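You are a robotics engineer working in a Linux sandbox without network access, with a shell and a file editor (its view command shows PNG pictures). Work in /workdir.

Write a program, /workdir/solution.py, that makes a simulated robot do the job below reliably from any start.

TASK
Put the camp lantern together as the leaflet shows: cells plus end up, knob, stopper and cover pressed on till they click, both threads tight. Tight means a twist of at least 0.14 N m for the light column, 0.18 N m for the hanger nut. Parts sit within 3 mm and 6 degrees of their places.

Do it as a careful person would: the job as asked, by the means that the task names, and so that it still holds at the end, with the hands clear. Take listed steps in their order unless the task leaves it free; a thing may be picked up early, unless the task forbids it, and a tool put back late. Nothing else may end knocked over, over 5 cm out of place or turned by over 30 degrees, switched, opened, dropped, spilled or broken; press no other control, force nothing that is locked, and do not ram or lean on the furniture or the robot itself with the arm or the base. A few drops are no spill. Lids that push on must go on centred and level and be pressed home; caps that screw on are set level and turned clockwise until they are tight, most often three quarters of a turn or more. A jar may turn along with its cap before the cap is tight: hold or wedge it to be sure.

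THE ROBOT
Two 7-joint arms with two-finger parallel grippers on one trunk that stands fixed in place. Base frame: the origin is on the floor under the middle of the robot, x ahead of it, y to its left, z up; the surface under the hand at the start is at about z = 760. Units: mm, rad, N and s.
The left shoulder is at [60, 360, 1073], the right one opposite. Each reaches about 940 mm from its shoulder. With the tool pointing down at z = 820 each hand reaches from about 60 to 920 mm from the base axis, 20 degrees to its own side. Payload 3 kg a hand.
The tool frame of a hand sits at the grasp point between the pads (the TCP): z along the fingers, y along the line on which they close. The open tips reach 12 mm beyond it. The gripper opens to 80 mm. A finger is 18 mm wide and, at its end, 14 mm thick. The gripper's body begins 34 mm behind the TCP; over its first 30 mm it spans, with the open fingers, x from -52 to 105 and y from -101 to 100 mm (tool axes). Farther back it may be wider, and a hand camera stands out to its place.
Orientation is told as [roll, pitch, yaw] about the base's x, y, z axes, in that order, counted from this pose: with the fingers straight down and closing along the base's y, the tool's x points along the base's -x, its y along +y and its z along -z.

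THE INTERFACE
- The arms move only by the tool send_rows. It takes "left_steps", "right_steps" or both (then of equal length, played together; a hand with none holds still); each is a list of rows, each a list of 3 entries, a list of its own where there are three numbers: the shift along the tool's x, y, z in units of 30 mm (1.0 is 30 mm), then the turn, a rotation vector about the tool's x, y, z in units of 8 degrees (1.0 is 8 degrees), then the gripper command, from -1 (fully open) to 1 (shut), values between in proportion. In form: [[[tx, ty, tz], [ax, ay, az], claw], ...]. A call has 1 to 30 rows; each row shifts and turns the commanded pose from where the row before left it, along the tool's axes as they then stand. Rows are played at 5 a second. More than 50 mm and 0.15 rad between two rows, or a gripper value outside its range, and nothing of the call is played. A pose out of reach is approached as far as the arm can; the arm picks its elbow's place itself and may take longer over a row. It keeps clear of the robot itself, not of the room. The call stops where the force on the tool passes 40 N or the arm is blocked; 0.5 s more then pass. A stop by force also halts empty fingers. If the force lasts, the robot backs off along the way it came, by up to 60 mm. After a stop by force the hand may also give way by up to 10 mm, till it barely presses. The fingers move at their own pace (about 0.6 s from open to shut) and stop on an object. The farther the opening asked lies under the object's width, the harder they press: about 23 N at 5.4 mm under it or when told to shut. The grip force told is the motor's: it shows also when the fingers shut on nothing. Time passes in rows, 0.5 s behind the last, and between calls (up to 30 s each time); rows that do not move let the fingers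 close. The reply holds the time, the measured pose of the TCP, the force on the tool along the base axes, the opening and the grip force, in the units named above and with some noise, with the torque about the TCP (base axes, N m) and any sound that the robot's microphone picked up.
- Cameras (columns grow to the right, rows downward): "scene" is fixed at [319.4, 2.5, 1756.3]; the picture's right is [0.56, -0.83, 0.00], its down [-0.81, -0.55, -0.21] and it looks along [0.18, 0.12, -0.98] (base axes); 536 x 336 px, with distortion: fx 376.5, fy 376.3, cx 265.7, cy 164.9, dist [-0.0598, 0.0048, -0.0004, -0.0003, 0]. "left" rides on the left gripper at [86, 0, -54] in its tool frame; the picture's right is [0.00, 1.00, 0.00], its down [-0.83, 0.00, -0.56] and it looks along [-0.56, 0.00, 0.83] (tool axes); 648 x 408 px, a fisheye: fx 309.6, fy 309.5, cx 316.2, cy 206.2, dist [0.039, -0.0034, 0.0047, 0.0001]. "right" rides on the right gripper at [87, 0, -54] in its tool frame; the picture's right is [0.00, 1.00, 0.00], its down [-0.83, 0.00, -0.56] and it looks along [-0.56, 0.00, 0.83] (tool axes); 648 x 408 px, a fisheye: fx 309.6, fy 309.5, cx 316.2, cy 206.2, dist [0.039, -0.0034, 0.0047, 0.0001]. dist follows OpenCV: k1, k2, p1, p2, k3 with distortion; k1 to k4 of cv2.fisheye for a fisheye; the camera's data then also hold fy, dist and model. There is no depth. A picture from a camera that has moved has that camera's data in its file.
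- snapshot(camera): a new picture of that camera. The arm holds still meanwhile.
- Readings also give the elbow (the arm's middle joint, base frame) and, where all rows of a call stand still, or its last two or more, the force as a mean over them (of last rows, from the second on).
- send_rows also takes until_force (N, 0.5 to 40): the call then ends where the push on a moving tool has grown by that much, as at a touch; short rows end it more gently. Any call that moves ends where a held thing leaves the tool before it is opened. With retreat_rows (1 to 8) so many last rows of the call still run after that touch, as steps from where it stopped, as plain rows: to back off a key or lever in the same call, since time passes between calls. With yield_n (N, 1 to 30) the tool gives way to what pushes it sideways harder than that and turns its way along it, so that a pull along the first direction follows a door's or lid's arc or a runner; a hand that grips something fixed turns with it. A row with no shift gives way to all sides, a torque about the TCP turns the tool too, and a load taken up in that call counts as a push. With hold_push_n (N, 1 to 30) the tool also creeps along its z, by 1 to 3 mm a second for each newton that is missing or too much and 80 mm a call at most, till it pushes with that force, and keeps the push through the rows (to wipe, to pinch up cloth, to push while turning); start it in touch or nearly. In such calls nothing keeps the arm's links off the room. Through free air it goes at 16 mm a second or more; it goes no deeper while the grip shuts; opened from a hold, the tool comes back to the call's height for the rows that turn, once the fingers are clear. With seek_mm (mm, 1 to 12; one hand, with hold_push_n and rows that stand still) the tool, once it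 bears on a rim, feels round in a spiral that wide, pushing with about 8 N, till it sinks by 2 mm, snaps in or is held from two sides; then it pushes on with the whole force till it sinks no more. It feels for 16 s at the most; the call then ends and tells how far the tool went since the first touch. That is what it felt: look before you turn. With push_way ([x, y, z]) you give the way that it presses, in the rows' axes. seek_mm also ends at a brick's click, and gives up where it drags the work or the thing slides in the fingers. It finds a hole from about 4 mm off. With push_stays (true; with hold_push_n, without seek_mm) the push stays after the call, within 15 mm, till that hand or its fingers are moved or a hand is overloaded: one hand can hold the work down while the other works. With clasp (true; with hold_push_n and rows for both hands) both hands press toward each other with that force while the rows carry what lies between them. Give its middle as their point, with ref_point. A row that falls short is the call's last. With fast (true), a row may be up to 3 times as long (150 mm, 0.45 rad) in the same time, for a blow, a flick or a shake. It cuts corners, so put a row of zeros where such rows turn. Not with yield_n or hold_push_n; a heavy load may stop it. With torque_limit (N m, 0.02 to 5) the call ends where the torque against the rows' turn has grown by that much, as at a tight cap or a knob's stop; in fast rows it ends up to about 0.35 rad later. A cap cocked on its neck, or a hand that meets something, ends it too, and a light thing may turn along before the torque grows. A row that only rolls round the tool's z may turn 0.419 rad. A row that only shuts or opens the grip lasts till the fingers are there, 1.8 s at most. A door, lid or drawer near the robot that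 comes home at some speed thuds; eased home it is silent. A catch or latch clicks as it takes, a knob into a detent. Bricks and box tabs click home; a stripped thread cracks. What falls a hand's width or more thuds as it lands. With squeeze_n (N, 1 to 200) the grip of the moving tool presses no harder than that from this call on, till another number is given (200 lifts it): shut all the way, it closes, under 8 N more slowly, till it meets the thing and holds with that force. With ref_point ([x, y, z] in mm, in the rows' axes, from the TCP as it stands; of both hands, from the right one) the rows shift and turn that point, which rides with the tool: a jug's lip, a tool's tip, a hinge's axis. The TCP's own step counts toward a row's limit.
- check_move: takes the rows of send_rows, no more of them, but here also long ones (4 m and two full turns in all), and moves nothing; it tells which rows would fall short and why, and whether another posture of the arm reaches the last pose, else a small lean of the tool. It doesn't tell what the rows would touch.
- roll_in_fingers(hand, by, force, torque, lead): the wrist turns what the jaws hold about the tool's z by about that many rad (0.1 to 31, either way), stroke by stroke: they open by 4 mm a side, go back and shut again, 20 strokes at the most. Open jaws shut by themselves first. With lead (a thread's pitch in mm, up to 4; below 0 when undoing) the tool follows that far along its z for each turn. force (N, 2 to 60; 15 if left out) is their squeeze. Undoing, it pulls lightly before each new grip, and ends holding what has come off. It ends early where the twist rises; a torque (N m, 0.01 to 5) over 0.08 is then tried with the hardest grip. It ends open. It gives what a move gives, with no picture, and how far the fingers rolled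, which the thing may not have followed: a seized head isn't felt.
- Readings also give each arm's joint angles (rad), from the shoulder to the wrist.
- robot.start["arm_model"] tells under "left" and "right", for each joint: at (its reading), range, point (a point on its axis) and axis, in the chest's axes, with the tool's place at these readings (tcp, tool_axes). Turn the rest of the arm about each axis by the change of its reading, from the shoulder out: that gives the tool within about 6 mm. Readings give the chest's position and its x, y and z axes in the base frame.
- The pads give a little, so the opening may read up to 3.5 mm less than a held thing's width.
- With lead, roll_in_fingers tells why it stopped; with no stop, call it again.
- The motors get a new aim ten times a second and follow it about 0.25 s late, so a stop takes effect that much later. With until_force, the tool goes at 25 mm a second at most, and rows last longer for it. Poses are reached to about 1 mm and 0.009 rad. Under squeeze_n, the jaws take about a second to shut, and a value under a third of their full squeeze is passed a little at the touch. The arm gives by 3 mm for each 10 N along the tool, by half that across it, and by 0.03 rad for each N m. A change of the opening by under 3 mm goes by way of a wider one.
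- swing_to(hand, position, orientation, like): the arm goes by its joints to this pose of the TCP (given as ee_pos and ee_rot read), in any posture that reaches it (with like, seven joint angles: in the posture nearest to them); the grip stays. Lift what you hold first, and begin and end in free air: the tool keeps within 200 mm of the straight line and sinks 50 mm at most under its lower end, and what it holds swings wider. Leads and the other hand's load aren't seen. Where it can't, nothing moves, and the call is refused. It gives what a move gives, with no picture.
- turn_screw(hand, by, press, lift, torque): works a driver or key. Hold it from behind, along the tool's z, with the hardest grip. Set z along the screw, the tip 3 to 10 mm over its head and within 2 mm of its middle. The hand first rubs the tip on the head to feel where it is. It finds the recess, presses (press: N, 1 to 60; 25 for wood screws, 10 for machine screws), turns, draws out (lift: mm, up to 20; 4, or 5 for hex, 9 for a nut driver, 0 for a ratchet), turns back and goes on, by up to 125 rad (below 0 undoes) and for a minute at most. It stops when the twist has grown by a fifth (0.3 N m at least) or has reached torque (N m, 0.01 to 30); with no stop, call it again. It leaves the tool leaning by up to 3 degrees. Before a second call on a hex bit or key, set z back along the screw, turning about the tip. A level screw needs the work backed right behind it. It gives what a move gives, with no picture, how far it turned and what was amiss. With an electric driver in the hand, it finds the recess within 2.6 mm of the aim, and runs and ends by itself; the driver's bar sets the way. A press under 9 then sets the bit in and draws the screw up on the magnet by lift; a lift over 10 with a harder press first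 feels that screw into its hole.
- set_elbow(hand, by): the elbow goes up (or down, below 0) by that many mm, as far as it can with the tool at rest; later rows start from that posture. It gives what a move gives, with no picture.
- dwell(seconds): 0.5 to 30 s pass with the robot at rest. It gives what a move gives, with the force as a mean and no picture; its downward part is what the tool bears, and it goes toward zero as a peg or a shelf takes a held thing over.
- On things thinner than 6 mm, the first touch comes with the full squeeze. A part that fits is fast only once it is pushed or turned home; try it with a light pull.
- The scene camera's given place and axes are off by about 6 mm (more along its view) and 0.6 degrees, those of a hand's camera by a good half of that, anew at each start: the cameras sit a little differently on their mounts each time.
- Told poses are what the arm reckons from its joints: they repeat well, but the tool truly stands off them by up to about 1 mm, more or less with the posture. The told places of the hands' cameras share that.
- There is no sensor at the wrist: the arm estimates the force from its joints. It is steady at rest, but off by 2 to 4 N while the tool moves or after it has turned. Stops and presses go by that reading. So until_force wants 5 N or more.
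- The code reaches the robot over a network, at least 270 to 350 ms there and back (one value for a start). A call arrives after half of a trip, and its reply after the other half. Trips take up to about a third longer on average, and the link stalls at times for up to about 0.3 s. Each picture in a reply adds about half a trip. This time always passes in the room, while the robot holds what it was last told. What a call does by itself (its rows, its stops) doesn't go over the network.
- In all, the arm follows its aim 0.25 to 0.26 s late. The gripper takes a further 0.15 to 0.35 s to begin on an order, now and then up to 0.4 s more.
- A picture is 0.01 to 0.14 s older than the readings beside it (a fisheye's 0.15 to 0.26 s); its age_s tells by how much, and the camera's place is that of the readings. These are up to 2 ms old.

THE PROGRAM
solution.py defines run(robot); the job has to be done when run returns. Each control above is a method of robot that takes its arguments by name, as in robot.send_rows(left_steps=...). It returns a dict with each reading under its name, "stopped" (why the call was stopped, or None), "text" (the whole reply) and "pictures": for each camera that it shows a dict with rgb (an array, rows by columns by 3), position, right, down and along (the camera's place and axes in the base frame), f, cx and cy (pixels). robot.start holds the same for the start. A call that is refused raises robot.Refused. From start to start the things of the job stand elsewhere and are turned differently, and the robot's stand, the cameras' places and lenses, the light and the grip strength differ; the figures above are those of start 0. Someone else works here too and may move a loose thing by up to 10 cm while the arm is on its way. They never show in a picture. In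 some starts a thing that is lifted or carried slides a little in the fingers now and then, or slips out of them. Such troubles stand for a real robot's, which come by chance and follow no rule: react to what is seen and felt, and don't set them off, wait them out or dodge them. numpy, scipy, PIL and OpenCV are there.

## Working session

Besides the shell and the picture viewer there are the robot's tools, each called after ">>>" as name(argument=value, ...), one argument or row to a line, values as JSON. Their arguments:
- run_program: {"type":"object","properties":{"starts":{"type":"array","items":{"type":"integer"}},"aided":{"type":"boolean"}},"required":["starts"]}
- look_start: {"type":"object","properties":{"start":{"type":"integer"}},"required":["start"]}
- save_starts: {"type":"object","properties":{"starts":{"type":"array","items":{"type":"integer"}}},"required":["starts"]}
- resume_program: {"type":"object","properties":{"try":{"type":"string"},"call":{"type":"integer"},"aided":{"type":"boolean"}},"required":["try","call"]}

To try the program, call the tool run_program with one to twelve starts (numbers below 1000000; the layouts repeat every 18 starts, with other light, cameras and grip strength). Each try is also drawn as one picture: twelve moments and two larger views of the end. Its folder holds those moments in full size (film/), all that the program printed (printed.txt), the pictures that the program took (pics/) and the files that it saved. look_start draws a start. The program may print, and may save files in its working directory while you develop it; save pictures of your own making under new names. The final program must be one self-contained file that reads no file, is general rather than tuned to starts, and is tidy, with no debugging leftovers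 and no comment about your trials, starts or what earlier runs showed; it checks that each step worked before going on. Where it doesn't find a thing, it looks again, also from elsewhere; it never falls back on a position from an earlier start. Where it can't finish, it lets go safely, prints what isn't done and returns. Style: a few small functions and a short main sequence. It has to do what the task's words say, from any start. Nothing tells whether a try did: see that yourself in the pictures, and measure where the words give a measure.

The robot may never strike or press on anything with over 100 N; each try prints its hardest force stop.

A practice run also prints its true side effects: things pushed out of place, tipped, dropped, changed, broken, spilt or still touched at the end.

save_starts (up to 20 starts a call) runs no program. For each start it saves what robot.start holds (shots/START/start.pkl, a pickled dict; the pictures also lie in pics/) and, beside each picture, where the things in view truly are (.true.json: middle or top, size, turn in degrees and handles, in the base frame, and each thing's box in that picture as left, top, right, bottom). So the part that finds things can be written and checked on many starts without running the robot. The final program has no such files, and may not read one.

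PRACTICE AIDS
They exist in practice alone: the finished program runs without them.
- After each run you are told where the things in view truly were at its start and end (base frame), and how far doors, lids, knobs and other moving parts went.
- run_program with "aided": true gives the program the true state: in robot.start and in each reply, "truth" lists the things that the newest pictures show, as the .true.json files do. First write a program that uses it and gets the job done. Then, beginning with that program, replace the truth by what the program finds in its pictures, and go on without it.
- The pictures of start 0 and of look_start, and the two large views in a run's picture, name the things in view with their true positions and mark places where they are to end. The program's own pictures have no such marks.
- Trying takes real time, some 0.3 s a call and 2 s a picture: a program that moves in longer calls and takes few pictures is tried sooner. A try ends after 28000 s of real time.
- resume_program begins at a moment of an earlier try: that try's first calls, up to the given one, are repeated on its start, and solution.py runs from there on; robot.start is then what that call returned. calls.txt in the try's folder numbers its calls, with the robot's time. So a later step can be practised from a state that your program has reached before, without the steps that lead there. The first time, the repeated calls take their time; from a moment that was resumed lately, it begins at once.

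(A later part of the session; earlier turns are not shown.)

View /workdir/v/scenes0.png

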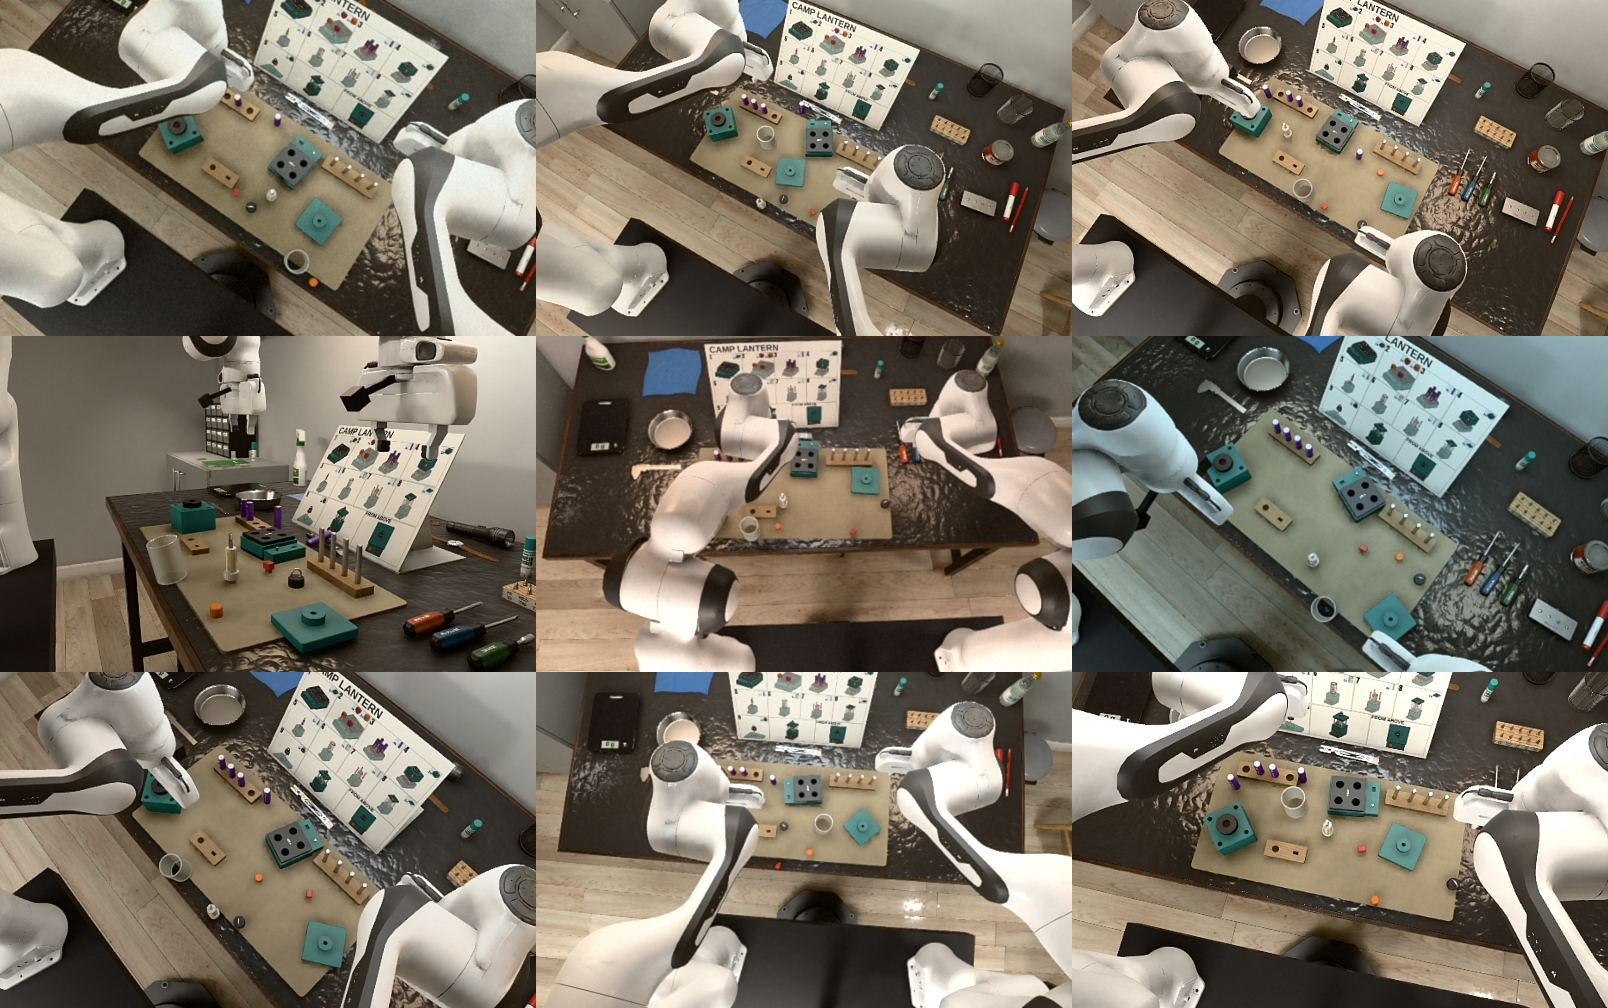

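View /workdir/v/scenes1.png

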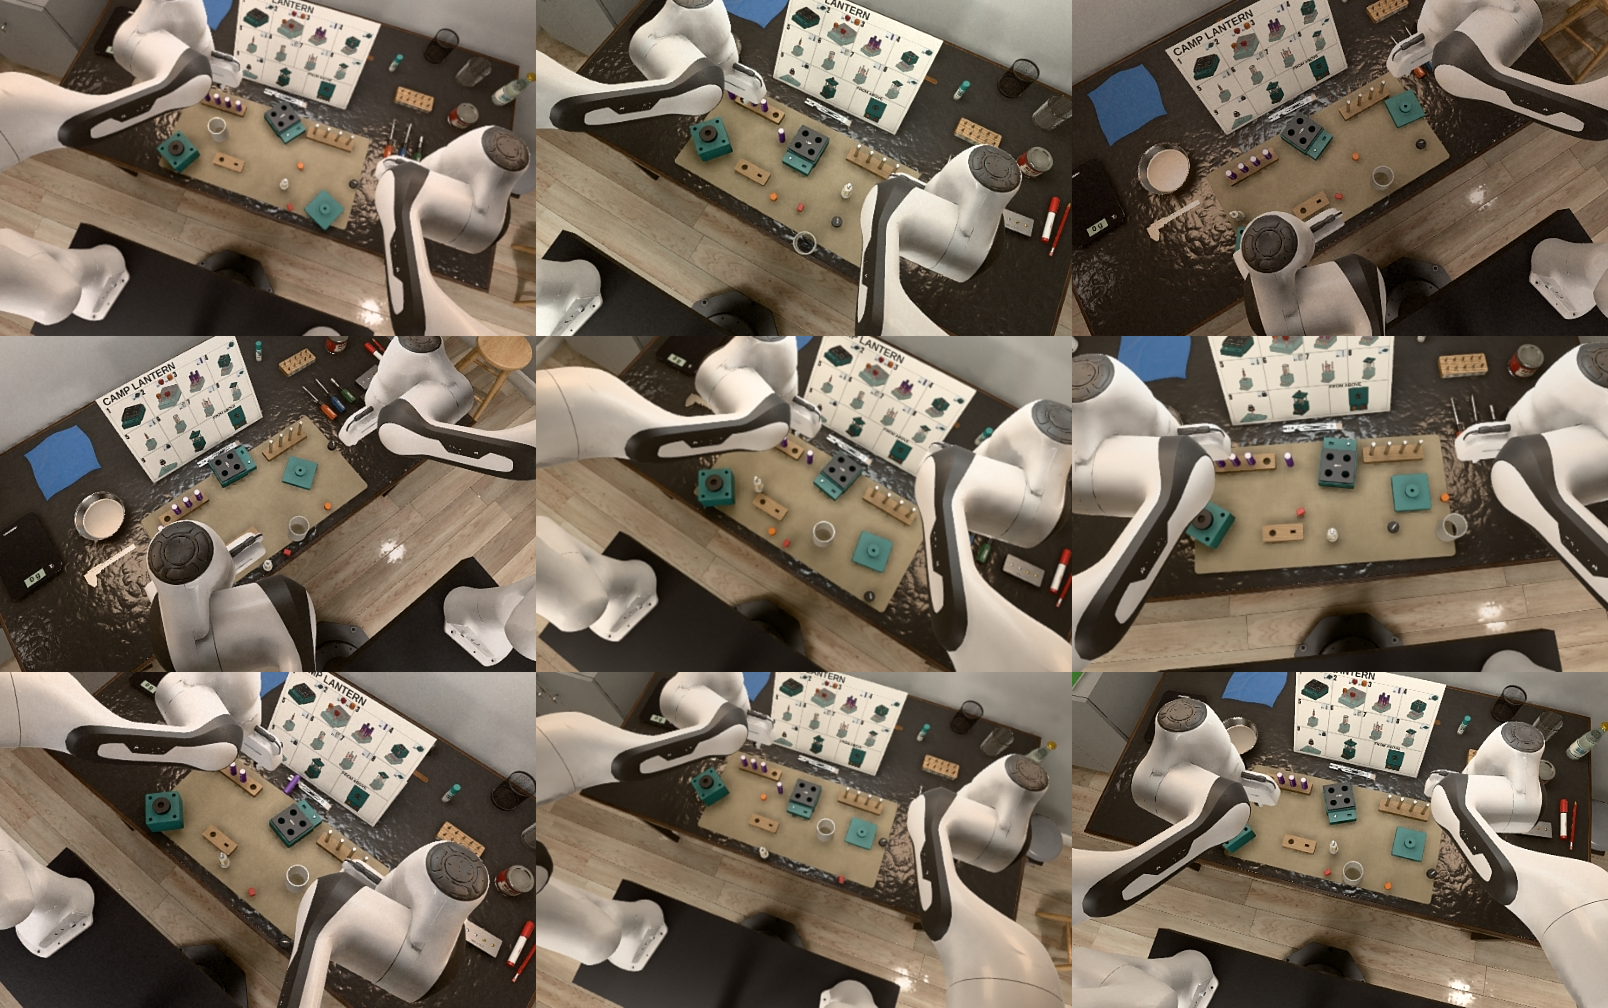

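```bash
cd /workdir; grep -v "guard rod" survey.txt | sed -n '85,300p' | cut -c1-100 | sed 's/\.0//g'
```

```text
--- 6
[498.2, 295.9, 1055.7] [651.2, -243.6, 1051.9] [ 377.7 -134.9 1741. ] [-0.2, -0.1, 1073] 16
   battery cover  [519, 431, 802] [92, 92, 72] -138 0 [766, 838] 
   dimmer knob    [552, 92, 774] [20, 20, 16] -88 0 [766, 782] 
   frosted globe  [414, 240, 802] [57, 57, 74] 153 11 [758, 846] 
   hanger nut     [446, 42, 783] [28, 28, 34] -131 0 [766, 800] 
   lantern base   [681, 101, 785] [92, 124, 38] 73 0 [766, 804] 
   lantern roof   [560, -129, 778] [92, 92, 25] 125 0 [766, 791] 
   light column   [415, 98, 807] [26, 26, 94] 153 0 [760, 854] 
   port stopper   [616, -20, 776] [20, 14, 21] -137 0 [766, 787] 
   purple cell    [688, 395, 799] [18, 18, 66] -88 0 [766, 831] 
   purple cell    [690, 357, 799] [18, 18, 66] -88 0 [766, 831] 
   purple cell    [691, 319, 799] [18, 18, 66] -88 0 [766, 831] 
   purple cell    [712, 239, 799] [18, 18, 66] -73 0 [766, 831] 
--- 7
[484.5, 303, 1080.7] [598.4, -144.4, 1053.1] [ 350.2  108.8 1789.8] [0, 0, 1073] 16
   battery cover  [471, 467, 802] [92, 92, 72] 114 0 [766, 838] 
   dimmer knob    [398, 85, 774] [20, 20, 16] -141 0 [766, 782] 
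   frosted globe  [489, 50, 803] [57, 57, 74] -76 0 [766, 840] 
   hanger nut     [477, 176, 783] [28, 28, 34] -121 0 [766, 800] 
   lantern base   [601, 124, 785] [92, 124, 38] -172 0 [766, 804] 
   lantern roof   [495, -80, 778] [92, 92, 25] 134 0 [766, 791] 
   light column   [555, 259, 813] [26, 26, 94] 25 0 [766, 860] 
   port stopper   [347, 184, 770] [20, 14, 21] 160 90 [760, 780] 
   purple cell    [623, 223, 799] [18, 18, 66] -150 0 [766, 831] 
   purple cell    [642, 321, 799] [18, 18, 66] -90 0 [766, 831] 
   purple cell    [642, 359, 799] [18, 18, 66] -90 0 [766, 831] 
   purple cell    [642, 397, 799] [18, 18, 66] -90 0 [766, 831] 
--- 8
[602.2, 217.6, 1052.6] [455.6, -248.9, 1094.4] [ 232.4  -11.5 1716.1] [-0, 0.1, 1073] 16
   battery cover  [430, 288, 802] [92, 92, 72] 127 0 [766, 838] 
   dimmer knob    [335, -81, 774] [20, 20, 16] 172 0 [766, 782] 
   frosted globe  [522, 152, 803] [57, 57, 74] -38 0 [766, 840] 
   hanger nut     [409, -257, 783] [28, 28, 34] 47 0 [766, 800] 
   lantern base   [574, 15, 785] [92, 124, 38] 6 0 [766, 804] 
   lantern roof   [476, -124, 778] [92, 92, 25] -104 0 [766, 791] 
   light column   [476, 61, 813] [26, 26, 94] 171 0 [766, 860] 
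   port stopper   [448, -28, 776] [20, 14, 21] 110 0 [766, 787] 
   purple cell    [546, 313, 799] [18, 18, 66] -88 0 [766, 831] 
   purple cell    [592, 221, 799] [18, 18, 66] -90 0 [766, 831] 
   purple cell    [592, 259, 799] [18, 18, 66] -90 0 [766, 831] 
   purple cell    [597, 151, 799] [18, 18, 66] 83 0 [766, 831] 
--- 9
[610.7, 169.5, 1088.6] [510.4, -367.4, 1093.7] [ 276.7 -108.1 1754.7] [-0, -0, 1072.9] 16
   battery cover  [482, 260, 802] [92, 92, 72] 152 0 [766, 838] 
   dimmer knob    [571, -124, 774] [20, 20, 16] 160 0 [766, 782] 
   frosted globe  [591, 166, 803] [57, 57, 74] -99 0 [766, 840] 
   hanger nut     [571, -304, 783] [28, 28, 34] 75 0 [766, 800] 
   lantern base   [697, -29, 785] [92, 124, 38] -37 0 [766, 804] 
   lantern roof   [462, -237, 778] [92, 92, 25] -116 0 [766, 791] 
   light column   [492, -94, 813] [26, 26, 94] 132 0 [766, 860] 
   port stopper   [432, -134, 776] [20, 14, 21] -141 0 [766, 787] 
   purple cell    [692, 133, 799] [18, 18, 66] -90 0 [766, 831] 
   purple cell    [692, 171, 799] [18, 18, 66] -90 0 [766, 831] 
   purple cell    [692, 209, 799] [18, 18, 66] -90 0 [766, 831] 
   purple cell    [692, 247, 799] [18, 18, 66] -90 0 [766, 831] 
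--- 10
[643.9, 175, 1031.4] [582.5, -329.2, 1040.9] [ 333.4 -189.4 1736.3] [-0, 0.1, 1073.1] 16
   battery cover  [587, 247, 802] [92, 92, 72] -41 0 [766, 838] 
   dimmer knob    [529, 8, 774] [20, 20, 16] 87 0 [766, 782] 
   frosted globe  [457, -131, 801] [57, 57, 74] 162 8 [759, 842] 
   hanger nut     [551, -176, 783] [28, 28, 34] 28 0 [766, 800] 
   lantern base   [691, -4, 785] [92, 124, 38] -91 0 [766, 804] 
   lantern roof   [646, -285, 778] [92, 92, 25] 140 0 [766, 791] 
   light column   [633, -163, 813] [26, 26, 94] -37 0 [766, 860] 
   port stopper   [537, -72, 776] [20, 14, 21] -179 0 [766, 787] 
   purple cell    [693, 74, 799] [18, 18, 66] -111 0 [766, 831] 
   purple cell    [746, 283, 799] [18, 18, 66] -179 0 [766, 831] 
   purple cell    [750, 166, 799] [18, 18, 66] -91 0 [766, 831] 
   purple cell    [751, 204, 799] [18, 18, 66] -91 0 [766, 831] 
--- 11
[469.1, 208.6, 1057.9] [654.8, -216.9, 1096.7] [ 424.1  135.3 1782.8] [0.1, -0.1, 1073.1] 16
   battery cover  [539, 332, 802] [92, 92, 72] -125 0 [766, 838] 
   dimmer knob    [614, -30, 774] [20, 20, 16] -101 0 [766, 782] 
   frosted globe  [519, -55, 803] [57, 57, 74] 150 0 [766, 840] 
   hanger nut     [548, -213, 783] [28, 28, 34] -113 0 [766, 800] 
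   lantern base   [737, 59, 785] [92, 124, 38] -66 0 [766, 804] 
   lantern roof   [665, -233, 778] [92, 92, 25] 173 0 [766, 791] 
   light column   [635, 335, 813] [26, 26, 94] 107 0 [766, 860] 
   port stopper   [540, 70, 776] [20, 14, 21] -134 0 [766, 787] 
   purple cell    [742, 183, 799] [18, 18, 66] -90 0 [766, 831] 
   purple cell    [742, 221, 799] [18, 18, 66] -90 0 [766, 831] 
   purple cell    [742, 259, 799] [18, 18, 66] -90 0 [766, 831] 
   purple cell    [742, 297, 799] [18, 18, 66] -90 0 [766, 831] 
--- 12
[500.2, 160.7, 1116.5] [595.7, -329.8, 1043.6] [ 397.6  135.8 1754.9] [0, 0.2, 1072.8] 16
   battery cover  [560, 211, 802] [92, 92, 72] 163 0 [766, 838] 
   dimmer knob    [546, -218, 774] [20, 20, 16] 162 0 [766, 782] 
   frosted globe  [538, -95, 803] [57, 57, 74] -71 0 [766, 840] 
   hanger nut     [698, -362, 783] [28, 28, 34] -21 0 [766, 800] 
   lantern base   [824, -59, 785] [92, 124, 38] -5 0 [766, 804] 
   lantern roof   [684, -218, 778] [92, 92, 25] -143 0 [766, 791] 
   light column   [506, 36, 807] [26, 26, 94] -38 0 [760, 854] 
   port stopper   [505, -34, 770] [20, 14, 21] -147 0 [760, 781] 
   purple cell    [759, 223, 799] [18, 18, 66] -30 0 [766, 831] 
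   purple cell    [792, 83, 799] [18, 18, 66] -90 0 [766, 831] 
   purple cell    [792, 121, 799] [18, 18, 66] -90 0 [766, 831] 
   purple cell    [792, 159, 799] [18, 18, 66] -90 0 [766, 831] 
--- 13
[579.4, 180.9, 1051.4] [598.9, -227.6, 1122.4] [ 265.2  -86.5 1752.2] [0.1, -0, 1073] 16
   battery cover  [419, 306, 802] [92, 92, 72] 37 0 [766, 838] 
   dimmer knob    [400, 104, 774] [20, 20, 16] 2 0 [766, 782] 
   frosted globe  [463, -24, 803] [57, 57, 74] -135 0 [766, 840] 
   hanger nut     [391, -216, 783] [28, 28, 34] -137 0 [766, 800] 
   lantern base   [641, 32, 785] [92, 124, 38] -99 0 [766, 804] 
   lantern roof   [502, -163, 778] [92, 92, 25] 100 0 [766, 791] 
   light column   [487, 208, 813] [26, 26, 94] 18 0 [766, 860] 
   port stopper   [392, 51, 776] [20, 14, 21] 180 0 [766, 787] 
   purple cell    [625, 337, 799] [18, 18, 66] -137 0 [766, 831] 
   purple cell    [641, 130, 799] [18, 18, 66] -123 0 [766, 831] 
   purple cell    [642, 221, 799] [18, 18, 66] -90 0 [766, 831] 
   purple cell    [642, 259, 799] [18, 18, 66] -90 0 [766, 831] 
--- 14
[556.3, 280.4, 1083.2] [513.8, -286.1, 1086] [ 306.3   35.9 1740.2] [0.1, -0.1, 1073.1] 16
   battery cover  [507, 325, 802] [92, 92, 72] -35 0 [766, 838] 
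   dimmer knob    [514, -264, 774] [20, 20, 16] -148 0 [766, 782] 
   frosted globe  [434, -257, 803] [57, 57, 74] -15 0 [766, 840] 
   hanger nut     [454, -125, 783] [28, 28, 34] -47 0 [766, 800] 
   lantern base   [632, -7, 785] [92, 124, 38] 79 0 [766, 804] 
   lantern roof   [538, -182, 778] [92, 92, 25] -92 0 [766, 791] 
   light column   [447, 26, 813] [26, 26, 94] 129 0 [766, 860] 
   port stopper   [515, 98, 776] [20, 14, 21] 113 0 [766, 787] 
   purple cell    [645, 115, 799] [18, 18, 66] 137 0 [766, 831] 
   purple cell    [655, 211, 799] [18, 18, 66] -92 0 [766, 831] 
   purple cell    [656, 249, 799] [18, 18, 66] -92 0 [766, 831] 
   purple cell    [657, 287, 799] [18, 18, 66] -92 0 [766, 831] 
--- 15
[586.1, 158.6, 1051.2] [462.4, -270.9, 1104.6] [ 245.9 -182.  1757.5] [0.1, 0.1, 1073] 16
   battery cover  [418, 321, 802] [92, 92, 72] 137 0 [766, 838] 
   dimmer knob    [441, -177, 774] [20, 20, 16] -39 0 [766, 782] 
   frosted globe  [497, -88, 803] [57, 57, 74] -95 0 [766, 840] 
   hanger nut     [355, -164, 777] [28, 28, 34] -62 0 [760, 794] 
   lantern base   [633, 17, 785] [92, 124, 38] 76 0 [766, 804] 
   lantern roof   [508, -273, 778] [92, 92, 25] -126 5 [760, 797] 
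   light column   [415, 93, 813] [26, 26, 94] -149 0 [766, 860] 
   port stopper   [400, -15, 776] [20, 14, 21] 59 0 [766, 787] 
   purple cell    [615, 326, 799] [18, 18, 66] -113 0 [766, 831] 
   purple cell    [642, 221, 799] [18, 18, 66] -90 0 [766, 831] 
   purple cell    [642, 259, 799] [18, 18, 66] -90 0 [766, 831] 
   purple cell    [724, 102, 776] [18, 18, 66] -40 76 [758, 795] 
--- 16
[625.4, 178.1, 1069.1] [548.7, -377.6, 1092.9] [ 238.6 -139.5 1759.4] [0, -0, 1073] 16
   battery cover  [562, 325, 802] [92, 92, 72] -36 5 [760, 844] 
   dimmer knob    [596, 138, 774] [20, 20, 16] 6 0 [766, 782] 
   frosted globe  [545, -107, 803] [57, 57, 74] -172 0 [766, 840] 
   hanger nut     [582, -304, 783] [28, 28, 34] 118 0 [766, 800] 
   lantern base   [636, 0, 785] [92, 124, 38] -90 0 [766, 804] 
   lantern roof   [587, -225, 778] [92, 92, 25] -90 0 [766, 791] 
   light column   [407, 58, 807] [26, 26, 94] 97 0 [760, 854] 
   port stopper   [414, -210, 770] [20, 14, 21] 20 0 [760, 781] 
   purple cell    [639, 90, 799] [18, 18, 66] -50 0 [766, 831] 
   purple cell    [692, 171, 799] [18, 18, 66] -90 0 [766, 831] 
   purple cell    [692, 209, 799] [18, 18, 66] -90 0 [766, 831] 
   purple cell    [692, 247, 799] [18, 18, 66] -90 0 [766, 831] 
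--- 17
[503.1, 251.4, 1076.6] [630.8, -245.5, 1017.8] [ 262.5  -42.1 1740.9] [-0, 0.1, 1072.9] 16
   battery cover  [494, 352, 802] [92, 92, 72] 142 0 [766, 838] 
   dimmer knob    [445, -138, 774] [20, 20, 16] -170 0 [766, 782] 
   frosted globe  [451, -29, 803] [57, 57, 74] 115 0 [766, 840] 
   hanger nut     [512, -257, 783] [28, 28, 34] -40 0 [766, 800] 
   lantern base   [664, 61, 785] [92, 124, 38] -67 0 [766, 804] 
   lantern roof   [587, -175, 778] [92, 92, 25] -90 0 [766, 791] 
   light column   [514, 43, 813] [26, 26, 94] -33 0 [766, 860] 
   port stopper   [441, 44, 776] [20, 14, 21] 132 0 [766, 787] 
   purple cell    [667, 330, 799] [18, 18, 66] 90 0 [766, 831] 
   purple cell    [692, 183, 799] [18, 18, 66] -90 0 [766, 831] 
   purple cell    [692, 221, 799] [18, 18, 66] -90 0 [766, 831] 
   purple cell    [692, 259, 799] [18, 18, 66] -90 0 [766, 831] 
```

```bash
cd /workdir; cat > lib0.py <<'EOF'
import numpy as np, cv2, pickle
from scipy.spatial.transform import Rotation as Rot
R0=np.diag([-1.,1,-1])
def rpy2R(r): return Rot.from_euler('xyz',r).as_matrix()@R0
def R2rpy(R): return Rot.from_matrix(R@R0).as_euler('xyz')
def ori(yaw=0,pitch=0,roll=0): return rpy2R(np.radians([roll,pitch,yaw]))
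class Bot:
    def __init__(s,robot):
        s.r=robot; s.last=robot.start; s.grip={'left':-1,'right':-1}; s.n=0
        for h in s.grip:
            if s.last[h+'_width']<78: s.grip[h]= 1 if s.last[h+'_finger_force']>2 else 1-s.last[h+'_width']/40
    def pose(s,h): return np.array(s.last[h+'_ee_pos']),rpy2R(s.last[h+'_ee_rot'])
    def rows(s,p0,R0_,p1,R1,g,step=40,turn=0.14):
        rv=Rot.from_matrix(R0_.T@R1).as_rotvec()
        n=int(max(1,np.ceil(np.linalg.norm(p1-p0)/step),np.ceil(np.linalg.norm(rv)/turn)))
        out=[];R=R0_
        for i in range(n):
            out.append([list(map(float,R.T@(p1-p0)/n/30)),list(map(float,rv/n/np.radians(8))),float(g)])
            R=R@Rot.from_rotvec(rv/n).as_matrix()
        return out
    def send(s,h,rows,**k):
        for i in range(0,len(rows),30):
            s.last=s.r.send_rows(**{h+'_steps':rows[i:i+30]},**k)
            if s.last['stopped']: print('STOP',s.last['stopped']); break
        return s.last
    def move(s,h,p,R=None,g=None,step=40,turn=0.14,**k):
        p0,Ra=s.pose(h)
        if g is not None: s.grip[h]=g
        r=s.send(h,s.rows(p0,Ra,np.array(p,float),Ra if R is None else R,s.grip[h],step,turn),**k)
        return r
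    def width(s,h,w,**k):
        s.grip[h]=1-w/40
        return s.send(h,[[[0,0,0],[0,0,0],s.grip[h]]],**k)
    def snap(s,c,name=None):
        s.last=s.r.snapshot(camera=c); p=s.last['pictures'][c]
        if name: pickle.dump(s.last,open(name+'.pkl','wb')); cv2.imwrite(name+'.png',p['rgb'][...,::-1])
        return p
    def view(s,h,target,dist,R):
        along=R@np.array([-0.5624,0,0.8268]); cam=np.array(target)-along*dist
        return s.move(h,cam-R@np.array([86.5,0,-54]),R)
    def show(s,h,tag=''):
        l=s.last
        print(tag,'t',l['time'],np.round(l[h+'_ee_pos'],1),np.round(np.degrees(l[h+'_ee_rot']),2),'F',l[h+'_ft_force'],'T',l[h+'_ft_torque'],'w',l[h+'_width'],'gf',l[h+'_finger_force'],l['stopped'], [x for x in l['text'].split('\n') if ('sound' in x or 'heard' in x or 'click' in x)])
EOF
cat > solution.py <<'EOF'
import sys; sys.path.insert(0,'/workdir')
from lib0 import *
def run(robot):
    b=Bot(robot)
    print(robot.start.get('truth'))
    r=b.move('right',[500,-350,1080],ori())
    print(r['text']); print(r.keys(), r['pictures'].keys())
    b.show('right')
    for i,(y,z,x) in enumerate([(130,900,580),(200,930,640),(60,930,640),(200,860,600),(60,860,600)]):
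        b.move('left',[x,y,z+60],ori(0,-25))
        b.show('left')
        b.snap('left',f'leaf{i}')
    print(b.last['text'])
EOF
```

```text
(no output)
```

>>> run_program(
  starts=[0],
  aided=true,
)

```text
start 0: the program crashed; ended at 5 s after 3 calls; force stops 0; side effects: none; picture: runs/003_start0/film.png
truly, at the start (base frame, mm): lantern base middle [544.0, 52.0, 785.0], turned 82.0 degrees; purple cell middle [591.0, 382.0, 799.0], turned 165.0 degrees; purple cell middle [552.0, 357.0, 799.0], turned 157.0 degrees; purple cell middle [592.0, 271.0, 799.0], turned -90.0 degrees; purple cell middle [608.0, 153.0, 799.0], turned 41.0 degrees; frosted globe middle [329.0, -90.0, 803.0], turned -124.0 degrees; guard rod middle [592.0, -33.0, 808.0], turned -90.0 degrees; guard rod middle [592.0, -71.0, 808.0], turned -90.0 degrees; guard rod middle [592.0, -109.0, 808.0], turned -90.0 degrees; guard rod middle [592.0, -147.0, 808.0], turned -90.0 degrees; lantern roof middle [446.0, -85.0, 778.0], turned 85.0 degrees; dimmer knob middle [310.0, -158.0, 768.0], turned -175.0 degrees; port stopper middle [387.0, 134.0, 776.0], turned -153.0 degrees; battery cover middle [439.0, 353.0, 802.0], turned 149.0 degrees; light column middle [432.0, 53.0, 813.0], turned -177.0 degrees; hanger nut middle [377.0, 80.0, 783.0], turned -66.0 degrees
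truly, at the end (base frame, mm): lantern base middle [544.0, 52.0, 785.0], turned 82.0 degrees; purple cell middle [591.0, 382.0, 799.0], turned 165.0 degrees; purple cell middle [552.0, 357.0, 799.0], turned 157.0 degrees; purple cell middle [592.0, 271.0, 799.0], turned -90.0 degrees; purple cell middle [608.0, 153.0, 799.0], turned 41.0 degrees; frosted globe middle [329.0, -90.0, 803.0], turned -124.0 degrees; guard rod middle [592.0, -33.0, 808.0], turned -90.0 degrees; guard rod middle [592.0, -71.0, 808.0], turned -90.0 degrees; guard rod middle [592.0, -109.0, 808.0], turned -90.0 degrees; guard rod middle [592.0, -147.0, 808.0], turned -90.0 degrees; lantern roof middle [446.0, -85.0, 778.0], turned 85.0 degrees; dimmer knob middle [310.0, -158.0, 768.0], turned -175.0 degrees; port stopper middle [387.0, 134.0, 776.0], turned -153.0 degrees; battery cover middle [439.0, 353.0, 802.0], turned 149.0 degrees; light column middle [432.0, 53.0, 813.0], turned -177.0 degrees; hanger nut middle [377.0, 80.0, 783.0], turned -66.0 degrees
87.0]}, {'name': 'battery cover', 'centre': [439.0, 353.0, 802.0], 'size': [92.0, 92.0, 72.0], 'yaw': 149.0, 'tilt': 0, 'foot_top_z': [766.0, 838.0]}, {'name': 'light column', 'centre': [432.0, 53.0, 813.0], 'size': [26.0, 26.0, 94.0], 'yaw': -177.0, 'tilt': 0, 'foot_top_z': [766.0, 860.0]}, {'name': 'hanger nut', 'centre': [377.0, 80.0, 783.0], 'size': [28.0, 28.0, 34.0], 'yaw': -66.0, 'tilt': 0, 'foot_top_z': [766.0, 800.0]}]
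time: 2.5
left_ee_pos: [554.0, 295.2, 1023.2]
left_ee_rot: [0.0, 0.0, -0.002]
left_ft_force: [-0.4, 0.2, -0.4]
left_ft_torque: [-0.28, 0.01, 0.03]
left_width: 80.0
left_finger_force: 0.1
left_joint angles: [0.077, -0.091, 0.054, 2.306, 0.005, 0.927, 0.124]
left_elbow: [113.0, 352.1, 1395.1]
right_ee_pos: [500.4, -349.3, 1080.1]
right_ee_rot: [0.0, 0.0, -0.001]
right_ft_force: [0.0, -1.2, 0.5]
right_ft_torque: [0.13, -0.05, 0.1]
right_width: 80.0
right_finger_force: 0.0
right_joint angles: [0.099, -0.33, -0.072, 2.4, -0.026, 1.072, 0.047]
right_elbow: [36.0, -368.0, 1398.9]
right joints allow a turn about the tool's z of: [2.094, -4.538]
chest position: [-0.3, -0.1, 1073.0]
chest axes: [[1.0, 0.0, 0.0], [0.0, 1.0, 0.0], [0.0, 0.0, 1.0]]
dict_keys(['stopped', 'text', 'time', 'left_ee_pos', 'left_ee_rot', 'left_ft_force', 'left_ft_torque', 'left_width', 'left_finger_force', 'left_joint angles', 'left_elbow', 'right_ee_pos', 'right_ee_rot', 'right_ft_force', 'right_ft_torque', 'right_width', 'right_finger_force', 'right_joint angles', 'right_elbow', "right joints allow a turn about the tool's z of", 'chest position', 'chest axes', 'truth', 'pictures']) dict_keys([])
 t 2.5 [ 500.4 -349.3 1080.1] [ 0.    0.   -0.06] F [0.0, -1.2, 0.5] T [0.13, -0.05, 0.1] w 80.0 gf 0.0 None []
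 t 4.4 [580.5 130.  960.4] [  0.29 -24.92   0.11] F [0.2, 1.2, -0.6] T [-0.35, 0.17, 0.05] w 80.0 gf 0.1 None []
Traceback (most recent call last):
  File "solution.py", line 10, in run
    b.move('left',[x,y,z+60],ori(0,-25))
    ~~~~~~^^^^^^^^^^^^^^^^^^^^^^^^^^^^^^
  File "/workdir/lib0.py", line 27, in move
    p0,Ra=s.pose(h)
          ~~~~~~^^^
  File "/workdir/lib0.py", line 12, in pose
    def pose(s,h): return np.array(s.last[h+'_ee_pos']),rpy2R(s.last[h+'_ee_rot'])
                                   ~~~~~~^^^^^^^^^^^^^
KeyError: 'left_ee_pos'
```

```bash
cd /workdir; find runs/003_start0 -type f | head -30; cat runs/003_start0/calls.txt; python3 -c "
import pickle,glob
f=glob.glob('runs/003_start0/**/leaf0.pkl',recursive=True)+glob.glob('leaf0.pkl')
d=pickle.load(open(f[0],'rb')); print(f,d.keys(),d['text'])"
```

```text
runs/003_start0/film/01_0s.png
runs/003_start0/film/03_0s.png
runs/003_start0/film/08_5s.png
runs/003_start0/film/10_5s.png
runs/003_start0/film/02_0s.png
runs/003_start0/film/07_5s.png
runs/003_start0/film/00_0s.png
runs/003_start0/film/06_5s.png
runs/003_start0/film/04_0s.png
runs/003_start0/film/11_5s.png
runs/003_start0/film/09_5s.png
runs/003_start0/film/05_0s.png
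runs/003_start0/calls.txt
runs/003_start0/solution.py
runs/003_start0/leaf0.png
runs/003_start0/printed.txt
runs/003_start0/leaf0.pkl
runs/003_start0/pics/000_scene.png
runs/003_start0/pics/000_left.json
runs/003_start0/pics/000_left.png
runs/003_start0/pics/003_left.json
runs/003_start0/pics/000_scene.json
runs/003_start0/pics/000_right.png
runs/003_start0/pics/003_left.png
runs/003_start0/pics/000_right.json
runs/003_start0/film.png
1 2.5 s send_rows
2 4.4 s send_rows
3 4.7 s snapshot
['runs/003_start0/leaf0.pkl'] dict_keys(['stopped', 'text', 'taken', 'truth', 'pictures']) taken
```

```bash
cd /workdir; python3 - <<'EOF'
s=open('lib0.py').read()
s=s.replace("""s.last=s.r.snapshot(camera=c); p=s.last['pictures'][c]""","""r=s.r.snapshot(camera=c); p=r['pictures'][c]""").replace("pickle.dump(s.last,","pickle.dump({**s.last,**r},")
open('lib0.py','w').write(s)
EOF
cat > solution.py <<'EOF'
import sys; sys.path.insert(0,'/workdir')
from lib0 import *
def run(robot):
    b=Bot(robot)
    r=b.move('right',[500,-400,1080],ori())
    for i,(y,z,x) in enumerate([(130,900,580),(210,930,680),(130,930,680),(50,930,680),(210,860,660),(130,860,660),(50,860,660)]):
        b.move('left',[x,y,z+60],ori(0,-25))
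        b.show('left')
        b.snap('left',f'leaf{i}')
EOF
```

```text
(no output)
```

View /workdir/runs/003_start0/leaf0.png

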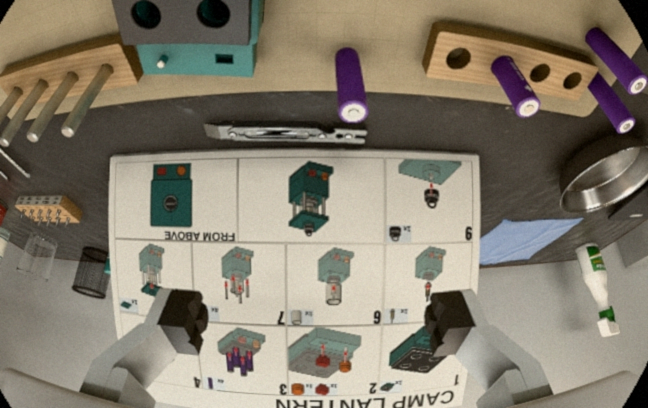

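>>> run_program(
  starts=[0],
)

```text
start 0: the program ran to its end; ended at 17 s after 15 calls; force stops 0; side effects: none; picture: runs/004_start0/film.png
truly, at the start (base frame, mm): lantern base middle [544.0, 52.0, 785.0], turned 82.0 degrees; purple cell middle [591.0, 382.0, 799.0], turned 165.0 degrees; purple cell middle [552.0, 357.0, 799.0], turned 157.0 degrees; purple cell middle [592.0, 271.0, 799.0], turned -90.0 degrees; purple cell middle [608.0, 153.0, 799.0], turned 41.0 degrees; frosted globe middle [329.0, -90.0, 803.0], turned -124.0 degrees; guard rod middle [592.0, -33.0, 808.0], turned -90.0 degrees; guard rod middle [592.0, -71.0, 808.0], turned -90.0 degrees; guard rod middle [592.0, -109.0, 808.0], turned -90.0 degrees; guard rod middle [592.0, -147.0, 808.0], turned -90.0 degrees; lantern roof middle [446.0, -85.0, 778.0], turned 85.0 degrees; dimmer knob middle [310.0, -158.0, 768.0], turned -175.0 degrees; port stopper middle [387.0, 134.0, 776.0], turned -153.0 degrees; battery cover middle [439.0, 353.0, 802.0], turned 149.0 degrees; light column middle [432.0, 53.0, 813.0], turned -177.0 degrees; hanger nut middle [377.0, 80.0, 783.0], turned -66.0 degrees
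truly, at the end (base frame, mm): lantern base middle [544.0, 52.0, 785.0], turned 82.0 degrees; purple cell middle [591.0, 382.0, 799.0], turned 165.0 degrees; purple cell middle [552.0, 357.0, 799.0], turned 157.0 degrees; purple cell middle [592.0, 271.0, 799.0], turned -90.0 degrees; purple cell middle [608.0, 153.0, 799.0], turned 41.0 degrees; frosted globe middle [329.0, -90.0, 803.0], turned -124.0 degrees; guard rod middle [592.0, -33.0, 808.0], turned -90.0 degrees; guard rod middle [592.0, -71.0, 808.0], turned -90.0 degrees; guard rod middle [592.0, -109.0, 808.0], turned -90.0 degrees; guard rod middle [592.0, -147.0, 808.0], turned -90.0 degrees; lantern roof middle [446.0, -85.0, 778.0], turned 85.0 degrees; dimmer knob middle [310.0, -158.0, 768.0], turned -175.0 degrees; port stopper middle [387.0, 134.0, 776.0], turned -153.0 degrees; battery cover middle [439.0, 353.0, 802.0], turned 149.0 degrees; light column middle [432.0, 53.0, 813.0], turned -177.0 degrees; hanger nut middle [377.0, 80.0, 783.0], turned -66.0 degrees
 t 3.9 [580.1 129.4 960. ] [  0.23 -24.81  -0.11] F [-0.3, 1.4, -1.0] T [-0.18, -0.08, 0.28] w 80.0 gf 0.1 None []
 t 6.1 [680.4 210.8 990.6] [ -0.29 -24.98  -0.06] F [0.5, 0.3, -0.5] T [-0.28, -0.04, 0.18] w 80.0 gf 0.1 None []
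 t 8.3 [679.3 130.2 989.1] [ -0.11 -25.1    0.46] F [-0.4, 0.6, -0.1] T [-0.1, -0.23, 0.18] w 80.0 gf 0.0 None []
 t 10.3 [680.3  50.3 990.1] [  0.   -25.1    0.11] F [-0.1, 1.4, 0.8] T [-0.18, 0.07, -0.03] w 80.0 gf 0.1 None []
 t 12.8 [660.  210.  920.2] [  0.17 -24.98  -0.17] F [-0.1, 0.4, 0.1] T [-0.13, -0.14, 0.04] w 80.0 gf 0.0 None []
 t 14.8 [660.5 130.2 919.7] [  0.4  -24.98  -0.17] F [0.7, 1.7, -0.8] T [-0.26, -0.12, 0.12] w 80.0 gf 0.1 None []
 t 16.8 [659.5  49.6 920.5] [ -0.11 -25.21   0.  ] F [-1.3, 1.1, -0.8] T [-0.19, -0.15, 0.03] w 80.0 gf 0.0 None []
```

```bash
cd /workdir; python3 -c "
import cv2,numpy as np
f=lambda i:cv2.resize(cv2.imread(f'runs/004_start0/leaf{i}.png')[::-1,::-1],None,fx=2.4,fy=2.4,interpolation=cv2.INTER_CUBIC)
for i in (1,2,3,5): cv2.imwrite(f'v/l{i}.png',f(i))
"
```

```text
(no output)
```

View /workdir/v/l2.png

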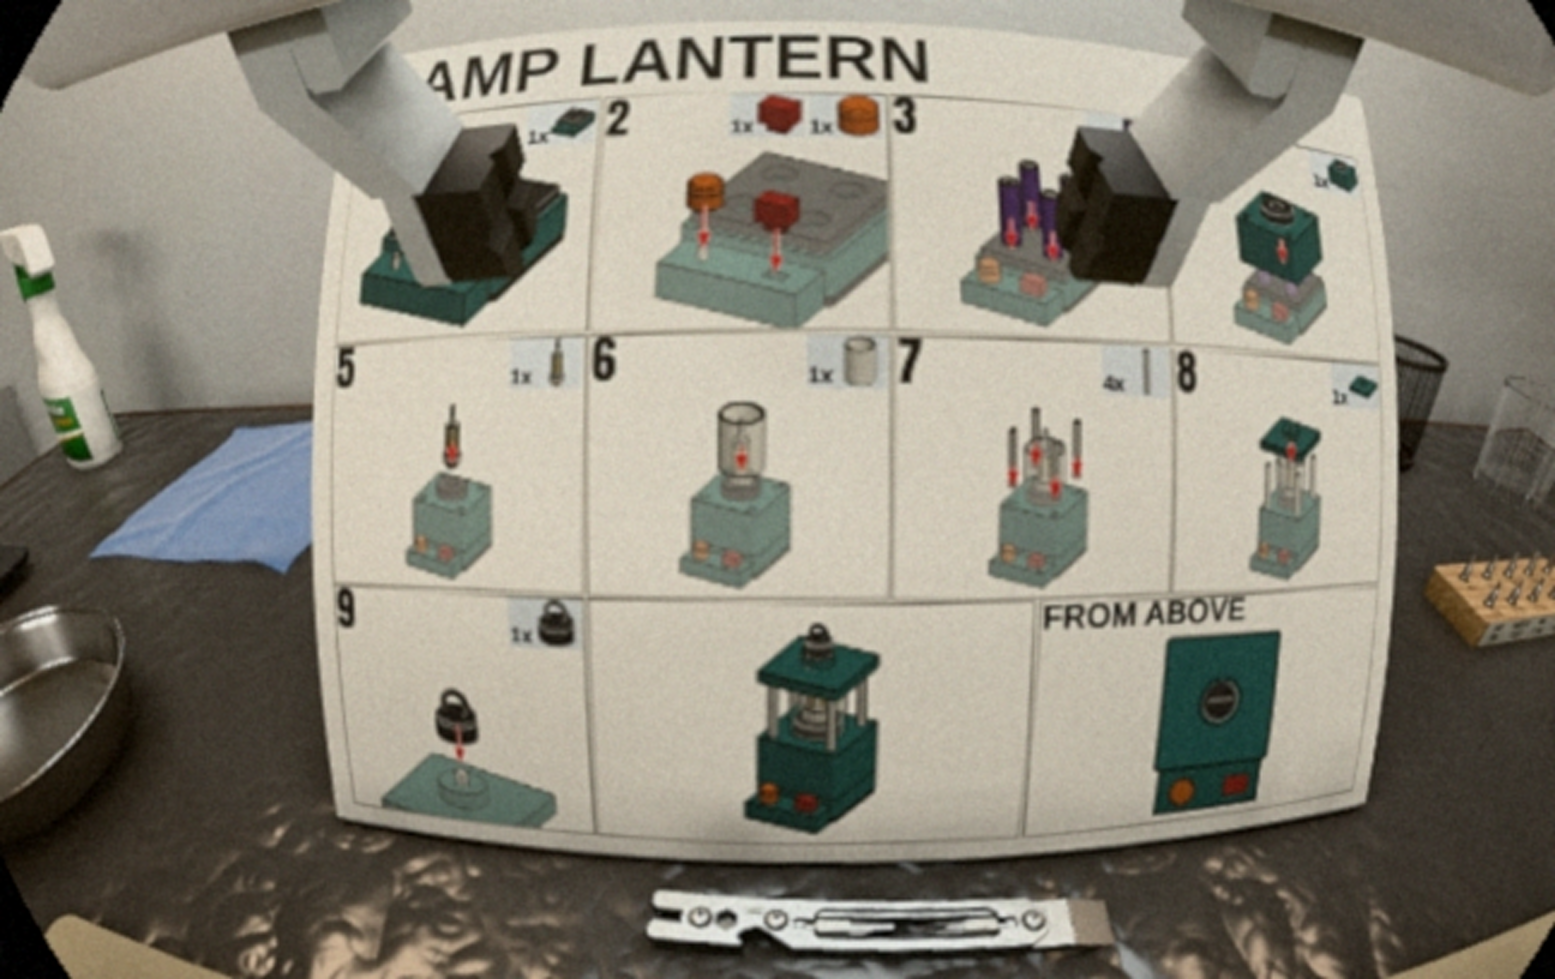

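View /workdir/v/l5.png

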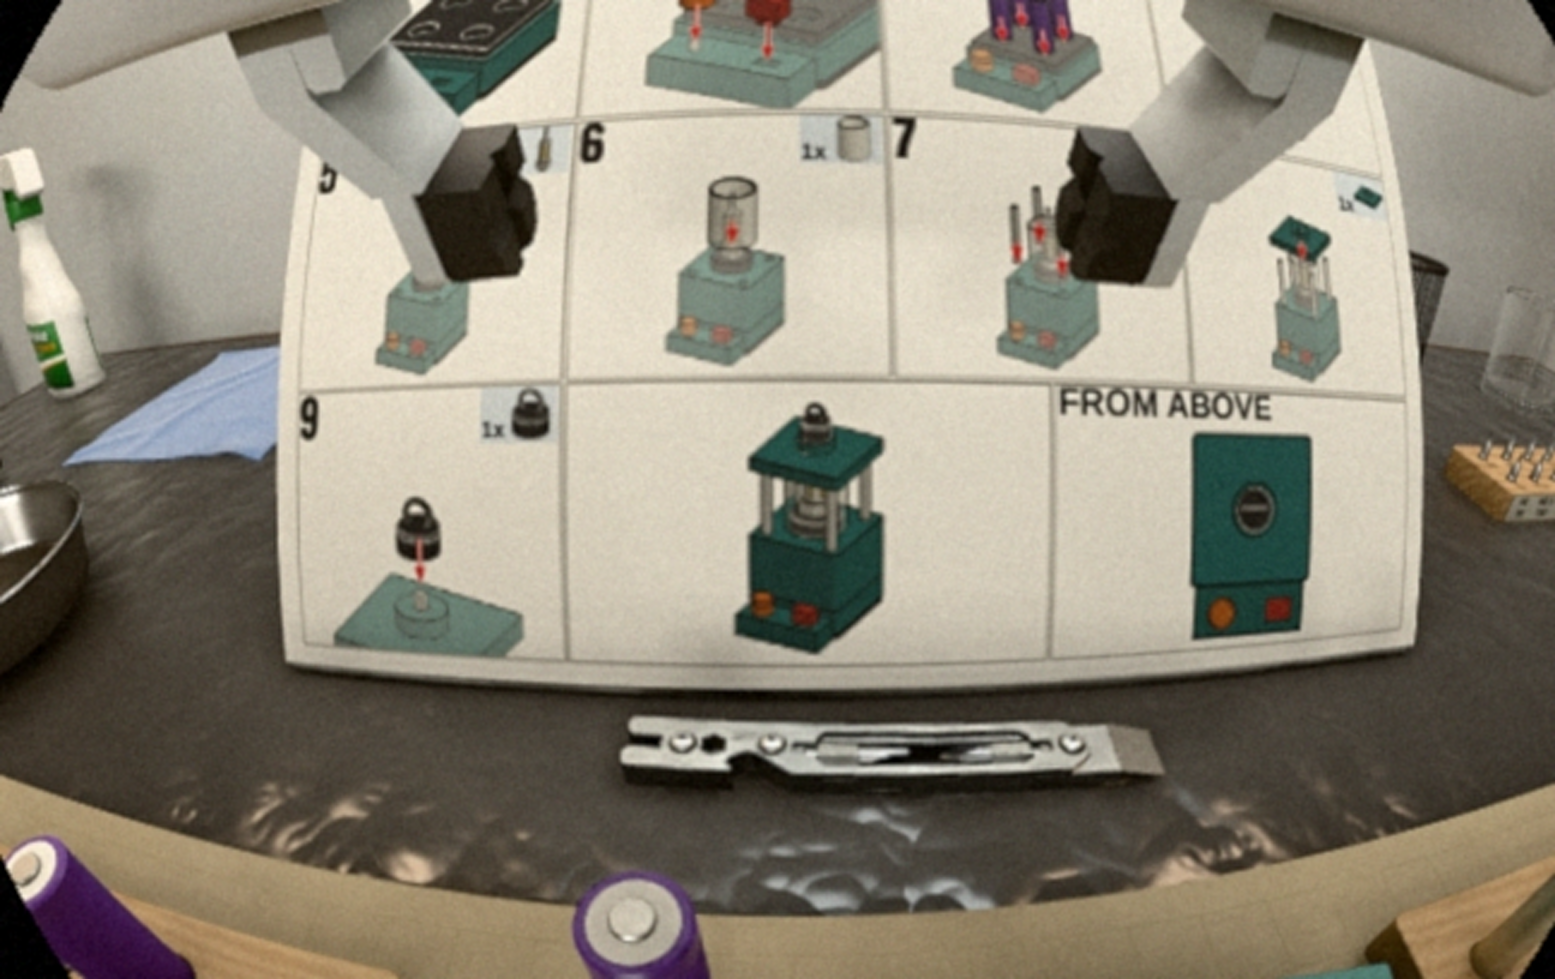

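```bash
cd /workdir; cat > solution.py <<'EOF'
import sys; sys.path.insert(0,'/workdir')
from lib0 import *
def run(robot):
    b=Bot(robot)
    T={}
    for t in robot.start['truth']: T.setdefault(t['name'].split()[-1],[]).append(t)
    b.move('right',[450,-450,1080],ori())
    def views(h,name,c,vs):
        for i,(d,yaw,pitch) in enumerate(vs):
            b.view(h,c,d,ori(yaw,pitch)); b.show(h,name); b.snap(h,f'{name}{i}')
    views('left','cover',[439,353,830],[(170,0,25),(170,-90,25),(170,60,0),(200,-30,-10)])
    views('left','cell',[592,310,800],[(190,0,25),(190,0,0),(190,-90,10)])
    views('left','base',[544,52,800],[(200,0,25),(180,-90,25),(200,-150,10),(200,-60,0),(200,60,10)])
    b.move('left',[450,200,950],ori())
    views('left','col',[420,80,810],[(200,0,25),(200,-90,10),(200,-150,0)])
    b.move('left',[450,200,950],ori())
    b.move('left',[450,450,1080],ori())
    b.move('right',[550,-150,1000],ori())
    views('right','rod',[592,-90,820],[(190,0,25),(190,0,0),(190,90,10)])
    views('right','roof',[446,-85,780],[(220,0,25),(220,90,25),(220,150,10)])
    views('right','globe',[329,-110,800],[(200,0,15),(200,90,25),(200,150,0)])
EOF
```

```text
(no output)
```

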